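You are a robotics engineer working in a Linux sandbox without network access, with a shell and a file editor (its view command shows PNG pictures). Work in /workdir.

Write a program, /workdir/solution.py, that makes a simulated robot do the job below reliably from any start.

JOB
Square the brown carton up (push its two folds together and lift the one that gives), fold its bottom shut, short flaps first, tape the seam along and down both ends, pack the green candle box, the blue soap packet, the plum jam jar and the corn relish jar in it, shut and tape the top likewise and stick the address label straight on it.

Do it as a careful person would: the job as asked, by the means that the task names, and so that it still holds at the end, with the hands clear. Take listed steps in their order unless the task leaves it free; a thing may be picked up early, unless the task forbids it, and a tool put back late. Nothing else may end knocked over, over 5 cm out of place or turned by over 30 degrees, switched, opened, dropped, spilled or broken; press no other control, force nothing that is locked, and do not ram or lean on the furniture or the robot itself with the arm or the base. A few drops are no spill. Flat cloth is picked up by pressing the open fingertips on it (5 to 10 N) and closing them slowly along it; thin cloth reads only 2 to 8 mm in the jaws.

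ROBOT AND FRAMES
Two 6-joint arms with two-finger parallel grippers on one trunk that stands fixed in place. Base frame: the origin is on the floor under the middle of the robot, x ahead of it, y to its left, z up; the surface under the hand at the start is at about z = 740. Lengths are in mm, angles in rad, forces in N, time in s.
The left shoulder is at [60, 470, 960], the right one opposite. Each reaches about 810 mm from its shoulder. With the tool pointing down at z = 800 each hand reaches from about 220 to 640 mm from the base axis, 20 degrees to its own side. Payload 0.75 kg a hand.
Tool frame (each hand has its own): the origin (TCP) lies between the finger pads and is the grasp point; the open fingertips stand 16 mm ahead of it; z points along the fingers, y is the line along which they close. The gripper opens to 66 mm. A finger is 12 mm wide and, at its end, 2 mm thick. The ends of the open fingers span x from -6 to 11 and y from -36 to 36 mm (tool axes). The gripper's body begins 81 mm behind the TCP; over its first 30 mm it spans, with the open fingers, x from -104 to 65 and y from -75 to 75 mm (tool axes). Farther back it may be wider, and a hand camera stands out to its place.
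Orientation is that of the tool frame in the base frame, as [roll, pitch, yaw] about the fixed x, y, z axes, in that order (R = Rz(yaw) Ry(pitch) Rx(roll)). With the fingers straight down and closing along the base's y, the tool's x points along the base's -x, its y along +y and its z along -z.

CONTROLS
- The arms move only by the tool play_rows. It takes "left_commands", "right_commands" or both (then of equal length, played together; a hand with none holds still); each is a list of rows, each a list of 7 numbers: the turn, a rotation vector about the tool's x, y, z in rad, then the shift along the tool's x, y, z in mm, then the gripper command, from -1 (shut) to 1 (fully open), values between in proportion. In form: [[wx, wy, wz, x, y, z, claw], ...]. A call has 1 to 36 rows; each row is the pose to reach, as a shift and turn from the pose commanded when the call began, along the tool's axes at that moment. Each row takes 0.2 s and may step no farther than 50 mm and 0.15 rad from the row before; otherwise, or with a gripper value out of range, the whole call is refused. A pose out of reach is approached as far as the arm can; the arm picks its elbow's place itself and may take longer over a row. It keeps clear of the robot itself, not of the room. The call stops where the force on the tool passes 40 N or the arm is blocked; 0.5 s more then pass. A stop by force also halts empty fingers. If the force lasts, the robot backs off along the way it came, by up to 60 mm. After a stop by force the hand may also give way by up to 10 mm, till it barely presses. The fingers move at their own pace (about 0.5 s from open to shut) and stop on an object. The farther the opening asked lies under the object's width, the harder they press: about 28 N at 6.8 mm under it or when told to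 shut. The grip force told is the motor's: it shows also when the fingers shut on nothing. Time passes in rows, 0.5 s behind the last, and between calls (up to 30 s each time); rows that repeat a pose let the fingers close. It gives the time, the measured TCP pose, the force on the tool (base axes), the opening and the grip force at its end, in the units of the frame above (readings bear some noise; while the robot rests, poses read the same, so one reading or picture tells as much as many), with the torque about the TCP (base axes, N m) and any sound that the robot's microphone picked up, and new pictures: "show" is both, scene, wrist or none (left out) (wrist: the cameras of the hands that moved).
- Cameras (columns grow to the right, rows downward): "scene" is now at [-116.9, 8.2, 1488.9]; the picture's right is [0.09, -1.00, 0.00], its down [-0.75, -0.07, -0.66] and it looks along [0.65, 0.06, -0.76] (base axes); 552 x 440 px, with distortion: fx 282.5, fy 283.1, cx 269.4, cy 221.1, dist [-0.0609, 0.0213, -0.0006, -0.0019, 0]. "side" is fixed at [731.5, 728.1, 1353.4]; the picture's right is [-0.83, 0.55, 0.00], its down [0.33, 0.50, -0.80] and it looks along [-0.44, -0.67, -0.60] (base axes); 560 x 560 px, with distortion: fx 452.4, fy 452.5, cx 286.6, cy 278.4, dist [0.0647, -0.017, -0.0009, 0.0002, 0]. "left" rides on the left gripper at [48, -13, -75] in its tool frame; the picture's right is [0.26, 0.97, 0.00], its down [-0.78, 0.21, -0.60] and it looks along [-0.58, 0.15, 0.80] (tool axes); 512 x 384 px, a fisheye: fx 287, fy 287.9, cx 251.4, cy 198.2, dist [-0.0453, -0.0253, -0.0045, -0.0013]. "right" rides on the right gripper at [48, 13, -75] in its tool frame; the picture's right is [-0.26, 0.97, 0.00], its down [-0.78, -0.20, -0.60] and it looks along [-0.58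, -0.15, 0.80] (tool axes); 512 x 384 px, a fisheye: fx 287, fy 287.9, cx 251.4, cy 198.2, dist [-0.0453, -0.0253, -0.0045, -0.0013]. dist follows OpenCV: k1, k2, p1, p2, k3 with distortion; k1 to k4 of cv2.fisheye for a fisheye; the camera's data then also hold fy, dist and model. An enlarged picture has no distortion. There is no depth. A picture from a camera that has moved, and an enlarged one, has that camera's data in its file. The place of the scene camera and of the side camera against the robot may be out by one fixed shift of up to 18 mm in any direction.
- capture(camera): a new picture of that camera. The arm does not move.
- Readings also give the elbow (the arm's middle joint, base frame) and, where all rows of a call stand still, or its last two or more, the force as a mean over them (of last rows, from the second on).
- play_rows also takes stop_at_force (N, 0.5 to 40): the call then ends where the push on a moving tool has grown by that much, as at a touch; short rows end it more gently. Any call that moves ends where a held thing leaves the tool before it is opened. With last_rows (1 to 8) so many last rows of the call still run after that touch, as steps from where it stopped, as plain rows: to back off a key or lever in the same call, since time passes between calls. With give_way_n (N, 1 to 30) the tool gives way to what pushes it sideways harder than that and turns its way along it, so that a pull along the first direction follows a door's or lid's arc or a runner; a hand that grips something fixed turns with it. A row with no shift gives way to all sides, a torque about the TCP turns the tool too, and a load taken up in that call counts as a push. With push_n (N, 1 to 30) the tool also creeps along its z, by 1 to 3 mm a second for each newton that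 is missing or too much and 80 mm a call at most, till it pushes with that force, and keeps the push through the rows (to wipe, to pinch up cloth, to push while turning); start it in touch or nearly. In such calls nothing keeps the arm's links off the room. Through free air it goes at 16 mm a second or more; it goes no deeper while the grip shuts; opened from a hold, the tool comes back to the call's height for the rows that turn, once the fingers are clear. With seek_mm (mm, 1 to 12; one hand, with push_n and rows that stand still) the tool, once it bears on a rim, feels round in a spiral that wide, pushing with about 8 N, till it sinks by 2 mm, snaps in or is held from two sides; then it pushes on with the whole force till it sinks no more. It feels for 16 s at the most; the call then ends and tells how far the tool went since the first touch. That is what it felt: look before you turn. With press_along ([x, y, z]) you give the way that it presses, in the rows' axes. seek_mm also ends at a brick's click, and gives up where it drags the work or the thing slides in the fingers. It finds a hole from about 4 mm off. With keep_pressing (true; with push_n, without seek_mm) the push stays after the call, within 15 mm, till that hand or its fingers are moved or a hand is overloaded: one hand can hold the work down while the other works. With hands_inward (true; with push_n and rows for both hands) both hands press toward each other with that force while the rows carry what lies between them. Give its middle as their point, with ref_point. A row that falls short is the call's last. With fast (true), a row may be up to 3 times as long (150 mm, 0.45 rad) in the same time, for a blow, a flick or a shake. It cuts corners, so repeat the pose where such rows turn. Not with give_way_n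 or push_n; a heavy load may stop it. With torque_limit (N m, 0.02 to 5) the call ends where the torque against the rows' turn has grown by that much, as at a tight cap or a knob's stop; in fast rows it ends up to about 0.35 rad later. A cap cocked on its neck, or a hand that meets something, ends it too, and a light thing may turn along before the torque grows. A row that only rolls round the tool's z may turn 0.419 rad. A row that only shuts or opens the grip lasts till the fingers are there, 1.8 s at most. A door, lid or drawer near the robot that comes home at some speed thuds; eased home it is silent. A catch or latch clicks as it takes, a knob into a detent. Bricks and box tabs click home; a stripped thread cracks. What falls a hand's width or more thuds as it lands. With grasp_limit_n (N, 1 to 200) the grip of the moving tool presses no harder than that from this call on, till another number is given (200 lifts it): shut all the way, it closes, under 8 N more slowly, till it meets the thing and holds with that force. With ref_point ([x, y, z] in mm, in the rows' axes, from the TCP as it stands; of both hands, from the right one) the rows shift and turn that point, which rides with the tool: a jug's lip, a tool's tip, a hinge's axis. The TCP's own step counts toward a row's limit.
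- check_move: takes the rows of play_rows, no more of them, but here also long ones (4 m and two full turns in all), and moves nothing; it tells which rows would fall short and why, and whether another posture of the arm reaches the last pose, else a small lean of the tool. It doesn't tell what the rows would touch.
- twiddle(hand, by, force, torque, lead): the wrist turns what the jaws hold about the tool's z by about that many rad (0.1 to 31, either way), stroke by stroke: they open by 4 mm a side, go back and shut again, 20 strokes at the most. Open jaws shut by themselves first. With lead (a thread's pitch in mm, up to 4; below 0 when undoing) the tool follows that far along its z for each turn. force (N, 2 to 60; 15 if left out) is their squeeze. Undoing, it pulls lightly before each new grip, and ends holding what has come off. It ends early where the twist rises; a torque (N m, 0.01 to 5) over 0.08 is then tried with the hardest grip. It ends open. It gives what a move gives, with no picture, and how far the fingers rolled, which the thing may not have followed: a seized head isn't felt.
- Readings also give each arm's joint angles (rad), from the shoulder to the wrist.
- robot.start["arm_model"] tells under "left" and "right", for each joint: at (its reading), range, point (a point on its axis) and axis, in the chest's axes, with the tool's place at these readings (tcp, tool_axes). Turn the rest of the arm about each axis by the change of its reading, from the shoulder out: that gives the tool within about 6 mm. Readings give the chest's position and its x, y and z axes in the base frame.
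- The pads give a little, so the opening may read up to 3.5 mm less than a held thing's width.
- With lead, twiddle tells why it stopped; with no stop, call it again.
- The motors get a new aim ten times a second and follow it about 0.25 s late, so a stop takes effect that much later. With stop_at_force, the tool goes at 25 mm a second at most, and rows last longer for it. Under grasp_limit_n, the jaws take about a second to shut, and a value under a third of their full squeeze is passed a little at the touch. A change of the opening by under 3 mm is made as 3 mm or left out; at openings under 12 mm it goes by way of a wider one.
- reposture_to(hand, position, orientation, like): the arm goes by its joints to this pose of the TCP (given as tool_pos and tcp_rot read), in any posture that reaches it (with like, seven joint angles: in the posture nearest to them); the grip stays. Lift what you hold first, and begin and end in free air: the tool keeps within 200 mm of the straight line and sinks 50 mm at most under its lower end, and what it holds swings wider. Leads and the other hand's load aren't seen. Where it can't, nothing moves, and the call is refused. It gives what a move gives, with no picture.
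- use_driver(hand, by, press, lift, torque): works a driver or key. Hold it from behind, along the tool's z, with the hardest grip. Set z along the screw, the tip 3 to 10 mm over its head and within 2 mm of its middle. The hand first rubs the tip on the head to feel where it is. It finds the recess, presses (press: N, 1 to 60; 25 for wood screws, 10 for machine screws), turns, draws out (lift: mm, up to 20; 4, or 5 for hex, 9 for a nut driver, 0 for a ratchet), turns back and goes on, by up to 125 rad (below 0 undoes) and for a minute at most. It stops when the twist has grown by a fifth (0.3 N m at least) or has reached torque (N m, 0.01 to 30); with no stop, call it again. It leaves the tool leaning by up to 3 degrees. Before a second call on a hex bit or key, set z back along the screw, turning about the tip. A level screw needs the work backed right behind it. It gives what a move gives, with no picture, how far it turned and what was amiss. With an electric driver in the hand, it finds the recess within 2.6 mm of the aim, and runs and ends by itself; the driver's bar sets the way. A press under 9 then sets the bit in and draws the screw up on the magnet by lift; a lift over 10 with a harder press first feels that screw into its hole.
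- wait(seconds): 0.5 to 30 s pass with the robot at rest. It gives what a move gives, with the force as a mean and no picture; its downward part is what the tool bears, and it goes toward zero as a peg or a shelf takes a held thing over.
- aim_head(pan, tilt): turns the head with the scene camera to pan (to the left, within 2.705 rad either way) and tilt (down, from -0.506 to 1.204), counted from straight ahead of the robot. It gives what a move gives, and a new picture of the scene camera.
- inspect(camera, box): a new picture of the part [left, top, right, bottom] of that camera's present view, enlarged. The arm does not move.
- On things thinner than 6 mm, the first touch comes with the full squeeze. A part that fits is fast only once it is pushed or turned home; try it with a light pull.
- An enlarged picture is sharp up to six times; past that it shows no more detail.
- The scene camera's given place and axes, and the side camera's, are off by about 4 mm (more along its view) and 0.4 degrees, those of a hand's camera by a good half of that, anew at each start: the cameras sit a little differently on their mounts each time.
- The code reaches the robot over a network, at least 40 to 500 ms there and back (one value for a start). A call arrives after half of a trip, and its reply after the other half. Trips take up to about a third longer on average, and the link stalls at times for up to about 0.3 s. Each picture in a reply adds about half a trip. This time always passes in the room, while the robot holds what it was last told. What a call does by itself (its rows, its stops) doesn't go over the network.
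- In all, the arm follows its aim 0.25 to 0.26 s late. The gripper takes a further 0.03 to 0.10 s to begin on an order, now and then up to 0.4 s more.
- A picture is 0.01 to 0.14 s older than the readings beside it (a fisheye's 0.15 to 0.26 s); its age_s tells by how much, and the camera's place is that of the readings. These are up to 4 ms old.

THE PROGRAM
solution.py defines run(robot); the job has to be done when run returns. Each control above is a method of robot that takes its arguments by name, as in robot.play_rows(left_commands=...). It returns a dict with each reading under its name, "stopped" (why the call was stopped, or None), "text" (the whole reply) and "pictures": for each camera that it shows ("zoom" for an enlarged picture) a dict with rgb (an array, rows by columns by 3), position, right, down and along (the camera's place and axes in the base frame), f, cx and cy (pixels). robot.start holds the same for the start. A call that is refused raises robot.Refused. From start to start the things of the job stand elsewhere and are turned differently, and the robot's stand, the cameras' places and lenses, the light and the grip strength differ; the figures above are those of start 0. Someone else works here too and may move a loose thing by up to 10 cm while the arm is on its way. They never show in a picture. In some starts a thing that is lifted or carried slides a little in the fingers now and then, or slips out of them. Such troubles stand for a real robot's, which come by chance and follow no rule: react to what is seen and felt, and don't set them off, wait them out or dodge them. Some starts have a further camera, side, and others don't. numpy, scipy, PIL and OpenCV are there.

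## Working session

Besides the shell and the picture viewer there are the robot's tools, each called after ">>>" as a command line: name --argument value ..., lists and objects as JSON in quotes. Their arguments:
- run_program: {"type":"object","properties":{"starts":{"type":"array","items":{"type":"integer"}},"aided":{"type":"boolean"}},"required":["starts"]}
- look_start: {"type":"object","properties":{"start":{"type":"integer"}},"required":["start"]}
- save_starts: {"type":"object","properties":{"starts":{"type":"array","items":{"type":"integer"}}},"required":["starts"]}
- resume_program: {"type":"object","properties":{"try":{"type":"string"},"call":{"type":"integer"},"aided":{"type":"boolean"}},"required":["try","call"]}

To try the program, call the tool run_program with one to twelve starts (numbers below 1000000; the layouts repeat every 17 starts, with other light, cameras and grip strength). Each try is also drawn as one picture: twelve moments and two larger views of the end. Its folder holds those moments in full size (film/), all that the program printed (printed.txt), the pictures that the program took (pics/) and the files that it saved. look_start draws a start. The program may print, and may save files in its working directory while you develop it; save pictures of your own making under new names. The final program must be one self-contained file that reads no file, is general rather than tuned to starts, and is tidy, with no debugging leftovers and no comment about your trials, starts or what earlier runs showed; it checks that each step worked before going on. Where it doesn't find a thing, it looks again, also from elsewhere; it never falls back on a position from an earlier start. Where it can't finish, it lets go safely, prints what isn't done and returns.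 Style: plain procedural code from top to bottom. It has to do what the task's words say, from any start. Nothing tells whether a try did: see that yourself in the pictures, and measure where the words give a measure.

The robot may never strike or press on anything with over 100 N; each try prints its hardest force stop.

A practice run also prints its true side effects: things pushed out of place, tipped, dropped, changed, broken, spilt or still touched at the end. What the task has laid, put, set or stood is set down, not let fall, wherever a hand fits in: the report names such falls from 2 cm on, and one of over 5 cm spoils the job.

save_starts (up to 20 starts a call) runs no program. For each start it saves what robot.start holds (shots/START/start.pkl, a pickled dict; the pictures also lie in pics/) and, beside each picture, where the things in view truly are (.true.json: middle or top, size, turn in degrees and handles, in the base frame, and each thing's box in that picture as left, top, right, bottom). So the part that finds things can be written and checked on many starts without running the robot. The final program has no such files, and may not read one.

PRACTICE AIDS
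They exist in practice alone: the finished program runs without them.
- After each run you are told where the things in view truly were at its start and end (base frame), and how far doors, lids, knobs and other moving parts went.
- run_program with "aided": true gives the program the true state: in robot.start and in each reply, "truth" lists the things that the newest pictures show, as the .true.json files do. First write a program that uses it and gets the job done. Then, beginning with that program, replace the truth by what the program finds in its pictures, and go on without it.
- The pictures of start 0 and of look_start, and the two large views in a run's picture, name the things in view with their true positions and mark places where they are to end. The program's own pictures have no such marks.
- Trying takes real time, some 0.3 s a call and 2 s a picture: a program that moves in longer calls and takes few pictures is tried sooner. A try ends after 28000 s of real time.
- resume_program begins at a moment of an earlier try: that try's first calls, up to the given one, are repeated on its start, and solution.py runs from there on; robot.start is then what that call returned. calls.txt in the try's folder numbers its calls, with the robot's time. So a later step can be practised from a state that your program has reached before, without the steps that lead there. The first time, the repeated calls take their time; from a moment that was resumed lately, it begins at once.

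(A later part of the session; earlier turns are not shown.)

```bash
cd /workdir && wc -l *.py && cat work2.py
```

```text
   545 core.py
   120 dev.py
    67 dry.py
     0 dry_more.py
    23 final.py
  2170 final_solution.py
   324 lib2.py
   245 look1.py
    17 mk.py
    58 model.py
   253 sight.py
  2392 solution.py
    26 vis.py
   440 work1.py
   277 work2.py
   213 work3.py
   125 work4.py
   114 work5.py
  7409 total


# ------------------------------------------------------------------- taping
# Gun axes: x runs from the handle to the nose, y toward the roll, z up while it lies.

ROLLER = np.array([141, -50.5, 0])
GRIP = np.array([-55, -17, -4.0])
HELD = (turn(Y, 14) @ np.diag([1.0, -1, -1])).T  # the gun's axes in those of the tool
RAISINGS = [(toward, draw) for toward in (-119, -102) for draw in (0.7, 0.3)]
GUN_BALLS = np.array([(141, -50, -14, 14), (141, -50, 14, 14), (110, -35, 0, 30), (32, 8, 0, 58),
                      (-35, -15, -5, 26), (-90, -17, 0, 16), (-140, -17, 0, 16)], float)
GUN_HULL = np.array([centre + radius * heading(yaw) + z * Z for yaw in range(0, 360, 15)
                     for centre, radius, zs in ((ROLLER, 12, (-28, 26)), ([32, 8, 0], 54, (-24, 24))) for z in zs]
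                    + [(-35, -35, -29), (-35, 10, -29)])


def gun_axes(yaw, dip, roll):
    return turn(Z, yaw) @ turn(Y, dip) @ turn(X, roll)


def gun_key(roller, G):
    """The key that brings the held gun's roller to a point and its axes to G."""
    offset, held = WORLD['hold']
    R = G @ held.T
    return roller - R @ offset, R, 0


def taping_key(a, b, c, dip, twist=0):
    """The gun leans against the way the wrist gives; it also gives in the jaws like a spring, which twist winds up."""
    u, n = box_axes()
    position, R, opening = gun_key(at(a, b, c), turn(u, 2) @ gun_axes(yaw_of(-u), dip, 90))
    return position, turn(-n, twist) @ R, opening


def raising_keys(toward, draw):
    """The gun is too heavy to lift lying flat, so it is turned upright with its nose on the table.

    Where it lies far out or points outward, the hand is canted to reach it.
    """
    centre, yaw = WORLD['things']['red tape gun']
    lying = gun_axes(yaw, 0, 0)
    reach = np.linalg.norm((centre + lying @ GRIP - shoulder('left'))[:2])
    cant = np.clip(max((reach - 525) / 3.6, (yaw + 76) / 3), 0, 22)
    keys = []
    for dip, roll, share, height in ((0, cant, 0, -cant / 3), (10, 1.5 * cant, 0, 0), (25, 10 + 1.3 * cant, 0, 0),
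                                     (42, 28 + cant, 0.15, 0), (60, 42 + cant / 2, 0.4, 0), (74, 60, 0.7, 35),
                                     (80, 90, 1, 90)):
        G = gun_axes(yaw + share * (toward - yaw), dip, roll)
        nose = centre + lying @ (ROLLER + draw * (1 - cosd(dip)) * (GRIP - ROLLER))
        nose[2] = TABLE + height - ((GUN_HULL - ROLLER) @ G.T)[:, 2].min()
        keys.append(gun_key(nose, G))
    return keys + [shifted(keys[-1], 30 * Z), gun_key(nose + 110 * Z, gun_axes(-130, 82, 90))]


def grip(name, options, width, skip=('arm',)):
    """Shut the left jaws on a thing by the best of the lists of keys, whose second key is the grip."""
    for _ in range(4):
        keys = approach({'left': options}, lambda: look_from_hand(name), (*skip, name))['left']
        try:
            move('left', keys[1], step=15)
            if lag('left', -Z) < 8:
                jaws('left', 0)
            if aim('left')[2] == 0 and abs(gap('left') - width) < 7:
                WORLD['held'] = name, keys
                return keys
        except Trouble as trouble:
            print(trouble)
        move('left', shifted(aim('left'), 0, OPEN), shifted(aim('left'), 0, OPEN), keys[0])
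        park('left')
        look_at_goods()
    raise Trouble(f'the {name} cannot be gripped')


def take_gun():
    WORLD['hold'] = HELD @ (ROLLER - GRIP), HELD

    def options():
        taping = [taping_key(0, 150, 60, 85), taping_key(-160, 0, 0, 92), taping_key(150, 0, -35, 0)]
        return [[shifted(up[0], 60 * Z, 54), shifted(up[0], 0, 54), *up, *taping]
                for up in (raising_keys(*way) for way in RAISINGS)]

    keys = grip('red tape gun', options, 22, ('carton', 'arm'))
    ARM['left']['load'] = np.c_[(GUN_BALLS[:, :3] - GRIP) @ HELD.T, GUN_BALLS[:, 3]]
    del WORLD['blocks']['red tape gun']
    WORLD.setdefault('gun home', WORLD['things']['red tape gun'])
    move('left', *keys[3:9], step=15, bend=4.5)
    move('left', *keys[9:11], step=25, bend=4.5)
    note('gun up')


def look_at_held_gun():
    """See how the gun hangs in the hand, where it can slip and swing; say how well it matches."""
    (position, R), (offset, held) = pose('left'), WORLD['hold']
    parts = [*LOOKS['red tape gun'][0][:2], slab((32, -50, -24), (125, -40, 24))]
    if gap('left') < 12:
        raise Trouble('the tape gun is not in the hand')

    def model(x):
        return [position + (x[:3] + (part - GRIP) @ (spin(x[3:]) @ HELD).T) @ R.T for part in parts]

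    def fit_from(guess):
        return fit(picture, signs, model, guess, [5, 4, 6, 3, 8, 3], (40, 30, 20, 12, 8, 5, 4, 4))

    picture = zoom(position + R @ (offset - held @ ROLLER), 210)
    signs = evidence(picture, LOOKS['red tape gun'][2](picture))
    last = np.r_[offset - held @ (ROLLER - GRIP), np.degrees(rotvec(held @ HELD.T))]
    x, _, match = fit_from(last - np.clip(last / 2, -5, 5))
    if match < 0.36:
        x, _, match = max((fit_from([slide, 0, 0, 0, swing, 0]) for slide in (0, 25, 50) for swing in (-40, -20, 0, 20)),
                          key=lambda found: found[2])
    held = spin(x[3:]) @ HELD
    saw_held(x, match, held)
    if match > 0.36:
        WORLD['hold'] = x[:3] + held @ (ROLLER - GRIP), held
    return match


def roll(*places, step=8):
    keys = [taping_key(*place) for place in places]
    check('left', keys)
    LINK['heard'] = ''
    move('left', *keys, step=step, bend=4.5)
    log('   roller', where(pose('left')[0] + pose('left')[1] @ WORLD['hold'][0]).round(), 'lag', [round(lag('left', d)) for d in (*box_axes(), Z)], 'F', [round(push('left', d)) for d in (*box_axes(), Z)], round(gap('left'),1), LINK['heard'][-40:])
    return LINK['heard']


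def aim_gun(*place):
    """Bring the roller to a place in free air, and put right how the gun is seen to hang there."""
    for _ in range(3):
        move('left', taping_key(*place), step=15, bend=4.5)
        settle('left')
        before = WORLD['hold']
        if look_at_held_gun() < 0.15:
            raise Trouble('the tape gun hangs askew')
        if np.linalg.norm(WORLD['hold'][0] - before[0]) < 4 and angle_between(WORLD['hold'][1], before[1]) < 3:
            return


def on_seam(a, c):
    return a, 8, c, np.interp(a, [-112, -80, 119], [84, 82, 78])


def press_roller(a):
    """Step the roller down onto the seam until it bears with 8 N; return the height that it is aimed at."""
    look_at_carton()
    aim_gun(*on_seam(a, 26))
    least = lag('left', -Z)
    for c in range(22, -46, -4):
        roll(on_seam(a, c))
        least = min(least, lag('left', -Z))
        if lag('left', -Z) - least > 8 * give('left', Z) or (DRY and c < -8):
            return c
    raise Trouble('the roller felt nothing')


def tab_end():
    """The top's tape ends above where the bottom's comes up."""
    return -55 if WORLD['box']['state'] == 'standing' else -39


def tape_near_end():
    """Start the tape low on the near wall; the right hand keeps the carton from sliding.

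    Tape that sticks is heard to rip off the roll; where it is not, the roller presses harder.
    """
    roll((40, 170, 50, 85), (-120, 120, 50, 90), (-165, 20, 25, 90), step=25)
    bear('right', 21)
    for twist in (17, 21, 24):
        aim_gun(-165, 3, -20, 87)
        roll((-158, 3, tab_end(), 87), (-140, 3, tab_end(), 87))
        if 'rip' in roll((-127, 3, tab_end(), 87, twist), (-127, 3, -27, 87, twist), step=4) or DRY:
            break
    roll((-127, 3, -5, 87, twist), (-128, 3, 7, 87), (-116, 5, 24, 86), step=4)


def tape_along():
    """The roller and the first stretch of tape hold the flaps, so the right hand can make way."""
    c = press_roller(-112)
    roll(on_seam(-92, c))
    ease('right')
    u, n = box_axes()
    move('right', *[shifted(aim('right'), way) for way in (30 * Z + 10 * u, 45 * Z + 45 * u, 60 * Z + 45 * u - 150 * n)])
    for a in np.linspace(-50, 116, 5):
        if 'rip' not in roll(on_seam(a, c)) and not DRY:
            roll(on_seam(a, 26))
            c = press_roller(a - 60)
            roll(on_seam(a, c))


def tape_far_end():
    """Dab the tape over the far edge, roll it down and tip the blade against it."""
    def stop_keys(R):
        return [tips_at(at(a, 0, c), R, OPEN) for a, c in ((-165, 20), (-140, -22), (-122, -22))]

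    look_at_carton()
    keys = approach({'right': lambda: [stop_keys(slanting(0, lean, flip)) for lean in (50, 40, 30) for flip in (-1, 1)]},
                    look_at_carton)['right']
    move('right', *keys[1:], step=10)
    roll((119, 0, 30, 70), step=12)
    u = WORLD['box']['u']
    for force in (7.5, 9, 10.5):
        roll((155, 0, 35, 35), (150, 0, 24, 0), step=12)
        look_at_held_gun()
        aim_gun(152, 0, 6, 0)
        free = lag('left', -u)
        for c in range(-2, -31, -7):
            roll((152, 0, c, 0), (152, 0, c, 0), (118, 0, c, 0), step=5)
            pressed = lag('left', -u) - free
            deep = 118 - np.clip(1.3 * (force * give('left', u) - pressed), 0, 14) * (pressed > 5)
            roll((deep, 0, c, 0), step=4)
            if c + lag('left', -Z) < -2 and lag('left', -u) - free > 5 + (118 - deep) / 5 or (DRY and c < -5):
                break
        low = tab_end() - np.clip(lag('left', -Z), 2, 8)
        if 'rip' in roll((deep, 0, low, 0), step=4) or force > 10 or DRY:
            break
        roll((deep + 25, 0, tab_end(), 30), (165, 0, tab_end(), 50), (160, 0, 30, 50))
    roll((deep + 16, 0, tab_end() + 4, 30), (deep + 16, 0, tab_end() + 4, 62, -8), step=5)
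    roll((170, 0, tab_end(), 60), (165, 30, 50, 70), step=15)
    withdraw('right', 60)


def lowering_keys():
    """With its nose on the table, the gun swings back in the jaws to how it was taken."""
    offset, held = WORLD['hold']
    WORLD['hold'] = offset + (HELD - held) @ (ROLLER - GRIP), HELD
    options = [[aim('left'), *raising_keys(*way)[::-1]] for way in RAISINGS]
    return options[choose('left', options, ('carton', 'arm', 'leaflet'), held=True)[0]]


def put_gun_back():
    """A gun that lay at the end of the arm's reach is laid down a little nearer."""
    centre, yaw = WORLD['gun home']
    out = (centre - shoulder('left')) * [1, 1, 0]
    centre = centre - unit(out) * np.clip(np.linalg.norm(out) - 550, 5, 22)
    WORLD['things']['red tape gun'] = centre, yaw
    move('left', lowering_keys()[1], step=25, bend=4.5)
    settle('left')
    look_at_held_gun()
    keys = lowering_keys()
    move('left', *keys[1:3], step=25, bend=4.5)
    move('left', *keys[3:], step=12, bend=4.5)
    set_thing('red tape gun', [*centre[:2], yaw])
    let_go(54)
    nudge('left', 80 * Z)


def tape_lies(picture, places):
    """Tape is redder than the card to either side of it, and less yellow where it glares; places are (a, c)."""
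    def excess(colour):
        on, beside = (np.median(sample(picture[colour], project(picture, np.array(
            [[at(a, b, c) for b in across] for a, c in places]))), 1) for across in (range(-14, 15, 4), (-60, -45, 45, 60)))
        return on - beside

    signs = excess('red') - np.minimum(excess('yellow'), 0) / 3
    log('   tape', (100 * signs).round())
    return signs.min() > 0.035


def seam_taped():
    """The head looks at the seam and the near end, the left hand at the far end."""
    u, n = box_axes()
    tab = np.array([(LONG / 2 + CARD, c) for c in (-10, -21, -32)])
    views = viewing_postures('left', at(LONG / 2, 0, -20), -u - 0.7 * n - 0.8 * Z, 0.15, 220)
    travel('left', min(views, key=lambda q: np.abs(q - ARM['left']['q']).sum()), OPEN)
    far_end = glance('left')
    park(*HANDS)
    return (tape_lies(look_at_carton(), [*tab * [-1, 1], *[(a, 1) for a in np.linspace(-108, 108, 16)]])
            & tape_lies(far_end, tab))


def tape_seam():
    take_gun()
    tape_near_end()
    tape_along()
    tape_far_end()
    WORLD['taped'] = WORLD['box']['state']
    put_gun_back()
```

```bash
cd /workdir && cat core.py
```

```text
"""Make up a carton, pack it, tape it shut and label it.

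Lengths are in mm and angles in degrees; only joint angles are in rad.
A key is what a hand is to reach: (position, axes, opening of the jaws).
"""
import cv2
import numpy as np
from scipy.spatial.transform import Rotation

HANDS = ('left', 'right')
SIDE = {'left': 1.0, 'right': -1.0}
X, Y, Z = np.eye(3)
TABLE = 740.0
OPEN = 66.0
LIMITS = np.array([[-3.0, 3.0], [-1.78, 1.19], [0.07, 3.07],
                   [-3.0, 3.0], [-1.80, 2.16], [-3.0, 3.0]])
ELBOW = np.array([59.55, 0.0, 300.0])
UPPER_ARM, FOREARM, HAND = np.linalg.norm(ELBOW), 300.0, 199.7
CRANK = np.arctan2(ELBOW[0], ELBOW[2])
STIFFNESS = np.array([150, 265, 265, 60, 90, 22])  # N m per rad

LINK = {}   # the robot and its last reply
ARM = {}    # for each hand: its aim, its command and what it carries
WORLD = {}  # what has been seen


class Trouble(Exception):
    """A step did not work."""


# ---------------------------------------------------------------- geometry

def sind(a):
    return np.sin(np.radians(a))


def cosd(a):
    return np.cos(np.radians(a))


def unit(v):
    return np.asarray(v, float) / np.linalg.norm(v)


def turn(axis, degrees):
    return Rotation.from_rotvec(unit(axis) * np.radians(degrees)).as_matrix()


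def about_z(rad):
    c, s = np.cos(rad), np.sin(rad)
    return np.array([[c, -s, 0], [s, c, 0], [0, 0, 1.0]])


def about_y(rad):
    c, s = np.cos(rad), np.sin(rad)
    return np.array([[c, 0, s], [0, 1.0, 0], [-s, 0, c]])


def rotvec(R):
    return Rotation.from_matrix(R).as_rotvec()


def angle_between(A, B):
    return np.degrees(np.arccos(np.clip((np.trace(A.T @ B) - 1) / 2, -1, 1)))


def heading(yaw):
    return np.array([cosd(yaw), sind(yaw), 0.0])


def yaw_of(v):
    return np.degrees(np.arctan2(v[1], v[0]))


def axes(z, y):
    """Tool axes with the fingers along z, closing as nearly as can be along y."""
    z = unit(z)
    y = unit(y - z * (y @ z))
    return np.column_stack([np.cross(y, z), y, z])


def leaning(toward, lean, flip=1):
    """Fingers down, tips leaning one way and side by side; flip=1 turns the camera that way."""
    return axes(toward * sind(lean) - Z * cosd(lean), flip * np.cross(toward, Z))


def tips_at(point, R, opening, finger=0):
    """The key that puts one fingertip (finger=1 or -1, along y) or their middle at a point."""
    return point - R @ [2, finger * (opening / 2 + 1), 16], R, opening


def shifted(key, shift, opening=None):
    return key[0] + shift, key[1], key[2] if opening is None else opening


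def blend(a, b, t):
    R = a[1] @ Rotation.from_rotvec(rotvec(a[1].T @ b[1]) * t).as_matrix()
    return a[0] + (b[0] - a[0]) * t, R, b[2]


def divide(paths, step, bend):
    """Cut paths that are played together into steps of at most that length and angle."""
    out = {h: [] for h in paths}
    for i in range(1, len(next(iter(paths.values())))):
        size = max(max(np.linalg.norm(p[i][0] - p[i - 1][0]) / step,
                       angle_between(p[i][1], p[i - 1][1]) / bend) for p in paths.values())
        n = max(1, int(np.ceil(size - 1e-6)))
        for h, p in paths.items():
            out[h] += [blend(p[i - 1], p[i], (j + 1) / n) for j in range(n)]
    return out


# -------------------------------------------------------------- kinematics

def shoulder(hand):
    return np.array([60.0, 470.0 * SIDE[hand], 960.0])


def forward(hand, q):
    s = -SIDE[hand]
    waist = about_z(s * q[0])
    fore = waist @ about_y(q[1] + q[2])
    R = fore @ about_z(s * q[3]) @ about_y(q[4]) @ about_z(s * q[5])
    return shoulder(hand) + waist @ about_y(q[1]) @ ELBOW + FOREARM * fore[:, 2] + HAND * R[:, 2], R


def joint_margin(q):
    return min((q - LIMITS[:, 0]).min(), (LIMITS[:, 1] - q).min())


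def postures(hand, position, R):
    """The joint angles, within their ranges, that give this pose."""
    s = -SIDE[hand]
    w = position - HAND * R[:, 2] - shoulder(hand)
    d = np.linalg.norm(w)
    if not 60 < d < UPPER_ARM + FOREARM - 1:
        return []
    waist = np.arctan2(w[1], w[0])
    pitch = np.arctan2(np.hypot(w[0], w[1]), w[2])
    upper = pitch - CRANK - np.arccos((UPPER_ARM**2 + d * d - FOREARM**2) / (2 * UPPER_ARM * d))
    fore = pitch + np.arccos((FOREARM**2 + d * d - UPPER_ARM**2) / (2 * FOREARM * d))
    M = (about_z(waist) @ about_y(fore)).T @ R
    found = [np.array([s * waist, upper, fore - upper, s * np.arctan2(k * M[1, 2], k * M[0, 2]),
                       k * np.arccos(np.clip(M[2, 2], -1, 1)),
                       s * np.arctan2(k * M[2, 1], -k * M[2, 0])]) for k in (1, -1)]
    return [q for q in found if joint_margin(q) > 0]


def inverse(hand, position, R, near):
    return min(postures(hand, position, R), key=lambda q: np.abs(q - near).sum(), default=None)


def levers(hand, q):
    """How many metres the TCP moves for a radian of each joint."""
    return np.array([forward(hand, q + d)[0] for d in np.eye(6) / 1000]) - forward(hand, q)[0]


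def softness(q):
    """How far each joint trails its command through friction, and how far it sags."""
    reach = UPPER_ARM * np.sin(q[1] + CRANK) + FOREARM * np.sin(q[1] + q[2])
    return (np.array([4, 11 + 0.021 * reach, 9.5, 4, 6, 4]) / 1000,
            np.array([0, 0.07 * (reach - 235), 0, 0, 3, 0]) / 1000)


# ---------------------------------------------------------------- readings

def joints(hand):
    return np.delete(np.array(LINK['reply'][hand + '_joint angles'], float), 2) + ARM[hand]['offset']


def reading(hand):
    reply = LINK['reply']
    return (np.array(reply[hand + '_tool_pos'], float),
            Rotation.from_euler('xyz', reply[hand + '_tcp_rot']).as_matrix())


def pose(hand):
    """Where the hand truly is: its reading, put right for the joints' offsets."""
    (position, R), true = reading(hand), forward(hand, joints(hand))
    read = forward(hand, joints(hand) - ARM[hand]['offset'])
    return position + true[0] - read[0], true[1] @ read[1].T @ R


def gap(hand):
    return LINK['reply'][hand + '_finger_gap']


def aim(hand):
    return ARM[hand]['aim']


def lag(hand, direction):
    """How far the hand stays behind its aim: a measure of how hard it presses."""
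    return (aim(hand)[0] - pose(hand)[0]) @ direction


def push(hand, direction):
    return -np.array(LINK['reply'][hand + '_contact_force']) @ direction


def give(hand, direction):
    """How many mm the hand gives way to a newton."""
    return 1000 * np.sum((levers(hand, ARM[hand]['q']) @ direction)**2 / STIFFNESS)


def read_posture(hand):
    q = inverse(hand, *pose(hand), joints(hand))
    return joints(hand) if q is None else q


# ------------------------------------------------------------------ motion

def adopt(hand):
    """Take the measured pose for the commanded one, as the robot does after a stop."""
    arm, q = ARM[hand], read_posture(hand)
    friction, sag = softness(q)
    arm.update(command=reading(hand), aim=(*pose(hand), arm['aim'][2]), q=q, target=q + arm['bias'],
               slack=np.clip((sag - arm['bias']) / friction, -1, 1))


def connect(robot):
    LINK.update(robot=robot, reply=robot.start)
    for hand in HANDS:
        ARM[hand] = {'aim': (None, None, OPEN), 'bias': np.zeros(6), 'offset': np.zeros(6),
                     'friction': np.array([1, 1, 0.8, 1, 0.9, 1]), 'load': None, 'force': np.zeros(3)}
        adopt(hand)


def commands_for(hand, keys):
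    """Commands that lead the soft joints through the keys, and the arm's state after them."""
    arm = dict(ARM[hand])
    out = [(*arm['command'], arm['aim'][2])]
    for position, R, opening in keys:
        q = inverse(hand, position, R, arm['q'])
        if q is None or np.abs(q - arm['q']).max() > 0.7:
            raise Trouble(f'the {hand} hand cannot reach {position.round()}')
        target = q + arm['bias']
        slack = np.clip(arm['slack'] + (target - arm['target']) / 0.001, -1, 1)
        arm.update(q=q, target=target, slack=slack, aim=(position, R, opening))
        friction, sag = softness(q)
        strain = levers(hand, q) @ arm['force'] / STIFFNESS if arm['force'].any() else 0
        lead = arm['friction'] * friction * slack - sag + strain
        out.append((*forward(hand, target - arm['offset'] + lead), opening))
    return out, arm


def play(keys, step=25.0, bend=6.0, **options):
    """Move through {hand: [key, ...]}, by at most step mm and bend degrees a row."""
    count = max(len(k) for k in keys.values())
    wanted = divide({h: [aim(h), *k, *[k[-1]] * (count - len(k))] for h, k in keys.items()},
                    step, bend)
    planned = {h: commands_for(h, k) for h, k in wanted.items()}
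    path = divide({h: p[0] for h, p in planned.items()}, 49.0, 8.45)
    total = len(next(iter(path.values())))
    size = int(np.ceil(total / np.ceil(total / 36)))
    ARM.update({h: p[1] for h, p in planned.items()})
    for first in range(0, total, size):
        rows = {}
        for h in path:
            p0, R0 = ARM[h]['command']
            part = path[h][first:first + size]
            rows[h + '_commands'] = [[*map(float, (*rotvec(R0.T @ R), *R0.T @ (p - p0))),
                                      float(np.clip(w / 33 - 1, -1, 1))] for p, R, w in part]
            ARM[h]['command'] = part[-1][:2]
        reply = LINK['reply'] = LINK['robot'].play_rows(**rows, **options)
        LINK['heard'] = LINK.get('heard', '') + ''.join(
            line for line in reply['text'].split('\n') if 'heard' in line)
        short = [h for h in path if h + ' hand out of reach' in reply['text']]
        for h in path if reply['stopped'] else short:
            adopt(h)
        if short:
            raise Trouble(f'the {short[0]} hand fell short')
        if reply['stopped']:
            if 'held thing' not in reply['stopped'] or any(ARM[h]['load'] is not None for h in path):
                raise Trouble(reply['stopped'])
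            row = first + int(reply['stopped'].split('row ')[1].split()[0].strip(':')) - 1
            return play({h: k[row * len(k) // total:] for h, k in wanted.items()},
                        step, bend, **options)


def move(hand, *keys, **options):
    play({hand: keys}, **options)


def nudge(hand, shift, opening=None, **options):
    move(hand, shifted(aim(hand), shift, opening), **options)


def withdraw(hand, distance, **options):
    nudge(hand, -distance * aim(hand)[1][:, 2], **options)


def jaws(hand, opening, **options):
    move(hand, *[shifted(aim(hand), 0, opening)] * 3, **options)


def settle(*hands):
    """Correct the joints until the hands stand where they are aimed.

    What a joint is off after it has turned back is half put down to its friction.
    """
    before = {h: ARM[h]['slack'] for h in hands}
    for _ in range(3):
        off = [h for h in hands if np.linalg.norm(pose(h)[0] - aim(h)[0]) > 1.6
               or angle_between(pose(h)[1], aim(h)[1]) > 1.2]
        if not off:
            return
        for hand in off:
            arm, error = ARM[hand], ARM[hand]['q'] - read_posture(hand)
            error[np.abs(error) < 0.0015] = 0
            share, before[hand] = np.where(arm['slack'] * before[hand] < 0, 0.5, 0.05), arm['slack']
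            bias = np.clip(arm['bias'] + (1 - share) * error, -0.04, 0.04)
            arm.update(friction=np.clip(arm['friction'] + share * error * arm['slack'] / softness(arm['q'])[0], 0.4, 1.5),
                       bias=bias, target=arm['q'] + bias, slack=np.where(error, np.sign(error), arm['slack']))
        play({h: [aim(h)] for h in off})


def rest(hand):
    """Aim at where the hand is, so that the joints' friction holds it there."""
    command = ARM[hand]['command']
    adopt(hand)
    ARM[hand].update(command=command, slack=np.zeros(6))
    move(hand, aim(hand))


def feel(directions, reach, step=3.0):
    """Step along {hand: direction} until each hand meets something; say whether they did."""
    def effort(hand):
        return np.array([lag(hand, directions[hand]) / 3.5, push(hand, directions[hand]) / 7])

    least = {h: effort(h) for h in directions}
    for _ in range(int(reach / step)):
        play({h: [shifted(aim(h), step * directions[h])] for h in least})
        least = {h: np.minimum(e, effort(h)) for h, e in least.items()}
        for hand in [h for h, e in least.items() if (effort(h) - e).sum() > 1.5]:
            del least[hand]
            rest(hand)
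        if not least:
            break
    return not least


def bear(hand, force, direction=-Z):
    """Press with that many newtons, also through the moves that follow, until ease is called."""
    for _ in range(6):
        lack = force - push(hand, direction)
        if abs(lack) < 2.5:
            return
        ARM[hand]['force'] = np.clip(ARM[hand]['force'] @ direction + 0.8 * lack, -20, force + 12) * direction
        move(hand, aim(hand))


def ease(*hands):
    for hand in hands:
        ARM[hand]['force'] = np.zeros(3)


# ---------------------------------------------------------------- planning

def block(centre, size, R=np.eye(3)):
    return np.asarray(centre, float), np.asarray(size, float) / 2, R


def distance_to_block(points, thing):
    centre, half, R = thing
    d = np.abs((points - centre) @ R) - half
    return np.linalg.norm(np.maximum(d, 0), axis=-1) + np.minimum(d.max(-1), 0)


ROOM = {'table': block([500, 0, TABLE - 100], [2000, 3000, 200]),
        'stand': block([-5, 0, 790], [400, 1400, 116])}


def hand_balls(opening):
    """Balls (x, y, z, radius) that stand for the hand, in tool axes."""
    finger = ((-3, 2, 13, 3), (8, 2, 13, 3), (-5, 4, 0, 6), (9, 4, 0, 6), (-10, 7, -20, 8),
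              (11, 7, -20, 8), (-17, 13, -42, 10), (13, 13, -42, 10), (0, 12, -62, 16))
    balls = [(x, s * (opening / 2 + y), z, r) for s in (1, -1) for x, y, z, r in finger]
    balls += [(x, s * y, -87, 14) for s in (1, -1) for x in (-10, 10) for y in (12, 37, 62)]
    balls += [(49, 0, -75, 16), (-45, 0, -110, 15), (-76, 0, -103, 25), (-100, 0, -103, 25),
              (0, 0, -122, 33), (0, 0, -160, 33), (0, 0, -200, 33)]
    return np.array(balls, float)


def arm_balls(hand, Q, opening):
    """Centres and radii of the balls that stand for the arm and its load in the postures Q."""
    Q, s = np.atleast_2d(Q), -SIDE[hand]
    upper = Rotation.from_euler('ZY', np.c_[s * Q[:, 0], Q[:, 1]])
    fore = Rotation.from_euler('ZY', np.c_[s * Q[:, 0], Q[:, 1] + Q[:, 2]])
    R = (fore * Rotation.from_euler('ZYZ', np.c_[s * Q[:, 3], Q[:, 4], s * Q[:, 5]])).as_matrix()
    elbow = (shoulder(hand) + upper.apply(ELBOW))[:, None]
    wrist = elbow + fore.apply(FOREARM * Z)[:, None]
    balls = hand_balls(opening)
    if ARM[hand]['load'] is not None:
        balls = np.vstack([balls, ARM[hand]['load']])
    t = np.arange(1, 7)[None, :, None] / 6
    centres = [wrist + np.einsum('nij,mj->nmi', R, balls[:, :3] + HAND * Z),
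               wrist + (elbow - wrist) * t, elbow + (shoulder(hand) - elbow) * t[:, :3]]
    return np.concatenate(centres, 1), np.r_[balls[:, 3], 40, 40, 28, 28, 30, 40, 35, 35, 35]


def clearances(hand, Q, opening, skip=()):
    """For each thing, how far the arm keeps from it in each of the postures Q."""
    centres, radii = arm_balls(hand, Q, opening)
    out = {}
    for name, thing in {**ROOM, **WORLD['blocks']}.items():
        if name not in skip:
            out[name] = (distance_to_block(centres, thing) - radii).min(1)
    if 'arm' not in skip:
        other = HANDS[hand == 'left']
        theirs, their_radii = arm_balls(other, ARM[other]['q'], aim(other)[2])
        d = np.linalg.norm(centres[:, :, None] - theirs, axis=3) - radii[:, None] - their_radii
        out['arm'] = d.min((1, 2)) - 10
    return out


def clearance(hand, Q, opening, skip=()):
    return np.array(list(clearances(hand, Q, opening, skip).values()))


def trace(hand, keys, q):
    """The postures along the keys from q on, or None where the arm cannot follow."""
    out = [q]
    for position, R, _ in divide({hand: keys}, 30, 7)[hand]:
        q = inverse(hand, position, R, out[-1])
        if q is None or np.abs(q - out[-1]).max() > 0.6:
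            return None
        out.append(q)
    return np.array(out)


def rate(hand, options, skip=('carton', 'arm'), held=False):
    """Of some lists of keys, the one with most to spare: its marks, number and first posture.

    With held, the arm has to begin in the kind of posture that it has now.
    """
    found = [(-1000, None, None)]
    for i, keys in enumerate(options):
        for q in postures(hand, *keys[0][:2]):
            change = np.abs(q - ARM[hand]['q'])
            Q = None if held and change[3:].max() > 1.5 else trace(hand, keys, q)
            if Q is None:
                continue
            room = clearances(hand, Q, max(k[2] for k in keys), skip)
            room['table'] = 2.5 * room['table'] + 15
            room = np.min(list(room.values()))
            spare = min(0.2, *map(joint_margin, Q))
            bent = min(0.35, np.abs(Q[:, 4]).min(), 1.5 * (Q[:, 2].min() - CRANK))
            found.append((50 * spare + 30 * bent + min(room, 15) - 0.25 * change.sum() - 0.1 * i, i, q))
    return max(found, key=lambda f: f[0])


def choose(hand, options, skip=('carton', 'arm'), held=False):
    _, number, q = rate(hand, options, skip, held)
    if q is None:
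        raise Trouble(f'the {hand} hand cannot reach {options[0][0][0].round()}')
    return number, q


def room_along(hand, keys, thing):
    """How far the arm keeps from a thing along the keys."""
    Q = trace(hand, keys, choose(hand, [keys])[1])
    return clearances(hand, Q, max(k[2] for k in keys))[thing].min()


def joint_line(a, b):
    """Postures from a to b; while the wrist is nearly straight, it is the only joint to move."""
    nodes = [a, b]
    if a[4] * b[4] < 0 or abs(a[4]) < 0.1:
        q = a if abs(a[4]) < 0.25 else a + (b - a) * a[4] / (a[4] - b[4])
        nodes[1:1] = [np.r_[q[:4], np.clip(end[4], -0.25, 0.25), q[5]] for end in (a, b)]
    line = np.vstack([np.linspace(p, q, int(max(*np.abs(q - p) / 0.07, np.abs(q - p)[:3].sum() / 0.1)) + 2)[1:]
                      for p, q in zip(nodes, nodes[1:])])
    return line[np.abs(line[:, 4]) > 0.001]


def free_way(hand, goal, opening):
    """Postures that lead round the things to the goal posture."""
    start, rng, best = ARM[hand]['q'], np.random.default_rng(0), None
    room_start, room_goal = clearance(hand, [start, goal], opening).T[:, :, None] - 2
    for i in range(500):
        spread = min(0.5, 0.1 + i / 300) * np.array([0.7, 0.6, 0.7, 1, 1, 1])
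        vias = [np.clip(start + (goal - start) * t + rng.normal([0, -0.15, 0, 0, 0, 0], spread),
                        LIMITS[:, 0] + 0.1, LIMITS[:, 1] - 0.1)
                for t in ([], [0.5], [0.1, 0.9])[min(i, 1 + i % 2)]]
        nodes = [start, *vias, goal]
        path = np.vstack([joint_line(a, b) for a, b in zip(nodes, nodes[1:])])
        need = np.minimum(25, np.minimum(room_start + 60 * np.abs(path - start).max(1),
                                         room_goal + 60 * np.abs(path - goal).max(1)))
        lack = max(0, (need - clearance(hand, path, opening)).max())
        twist = np.abs(np.diff(path[:, 3]))[np.abs(path[1:, 4]) < 0.2].sum()
        cost = len(path) + 20 * lack + 8 * twist
        if best is None or cost < best[0]:
            best = cost, lack, path
        if best[1] == 0 and (i == 0 or i > 40):
            break
    if best[1] > 15:
        raise Trouble(f'no free way for the {hand} hand')
    return best[2]


def travel(hand, goal, opening, step=48):
    """Go round the things to the goal posture."""
    ARM[hand]['bias'] = np.zeros(6)
    for _ in range(5):
        path = free_way(hand, goal, max(opening, aim(hand)[2]))
        try:
            move(hand, *[(*forward(hand, q), opening) for q in path], step=step, bend=8)
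        except Trouble as trouble:
            if 'fell short' not in str(trouble):
                raise
        if np.abs(joints(hand) - goal).max() < 0.3:
            return
        ARM[hand]['q'] = read_posture(hand)
    raise Trouble(f'the {hand} arm does not take the posture')


def approach(options, look, skip=('carton', 'arm')):
    """Bring each hand to the start of its best list of keys, look again, and return the lists.

    options gives each hand a function that makes the lists from what was last seen.
    """
    for _ in range(4):
        picked = {}
        for hand, make in options.items():
            lists = make()
            picked[hand], q = choose(hand, lists, skip)
            travel(hand, q, lists[picked[hand]][0][2])
        look()
        keys = {hand: make()[picked[hand]] for hand, make in options.items()}
        if all(np.linalg.norm(k[0][0] - aim(h)[0]) < 18 and trace(h, k, ARM[h]['q']) is not None
               for h, k in keys.items()):
            play({h: k[:1] for h, k in keys.items()})
            settle(*keys)
            return keys
    raise Trouble('the work does not stay put')


def park(*hands):
    """Stand clear of the work and of the head camera's view."""
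    for hand in hands:
        out = heading(15 * SIDE[hand])
        position = shoulder(hand) + 260 * out + 130 * Z
        q = max(postures(hand, position, leaning(out, 0, -1)), key=joint_margin)
        travel(hand, q, aim(hand)[2])
```

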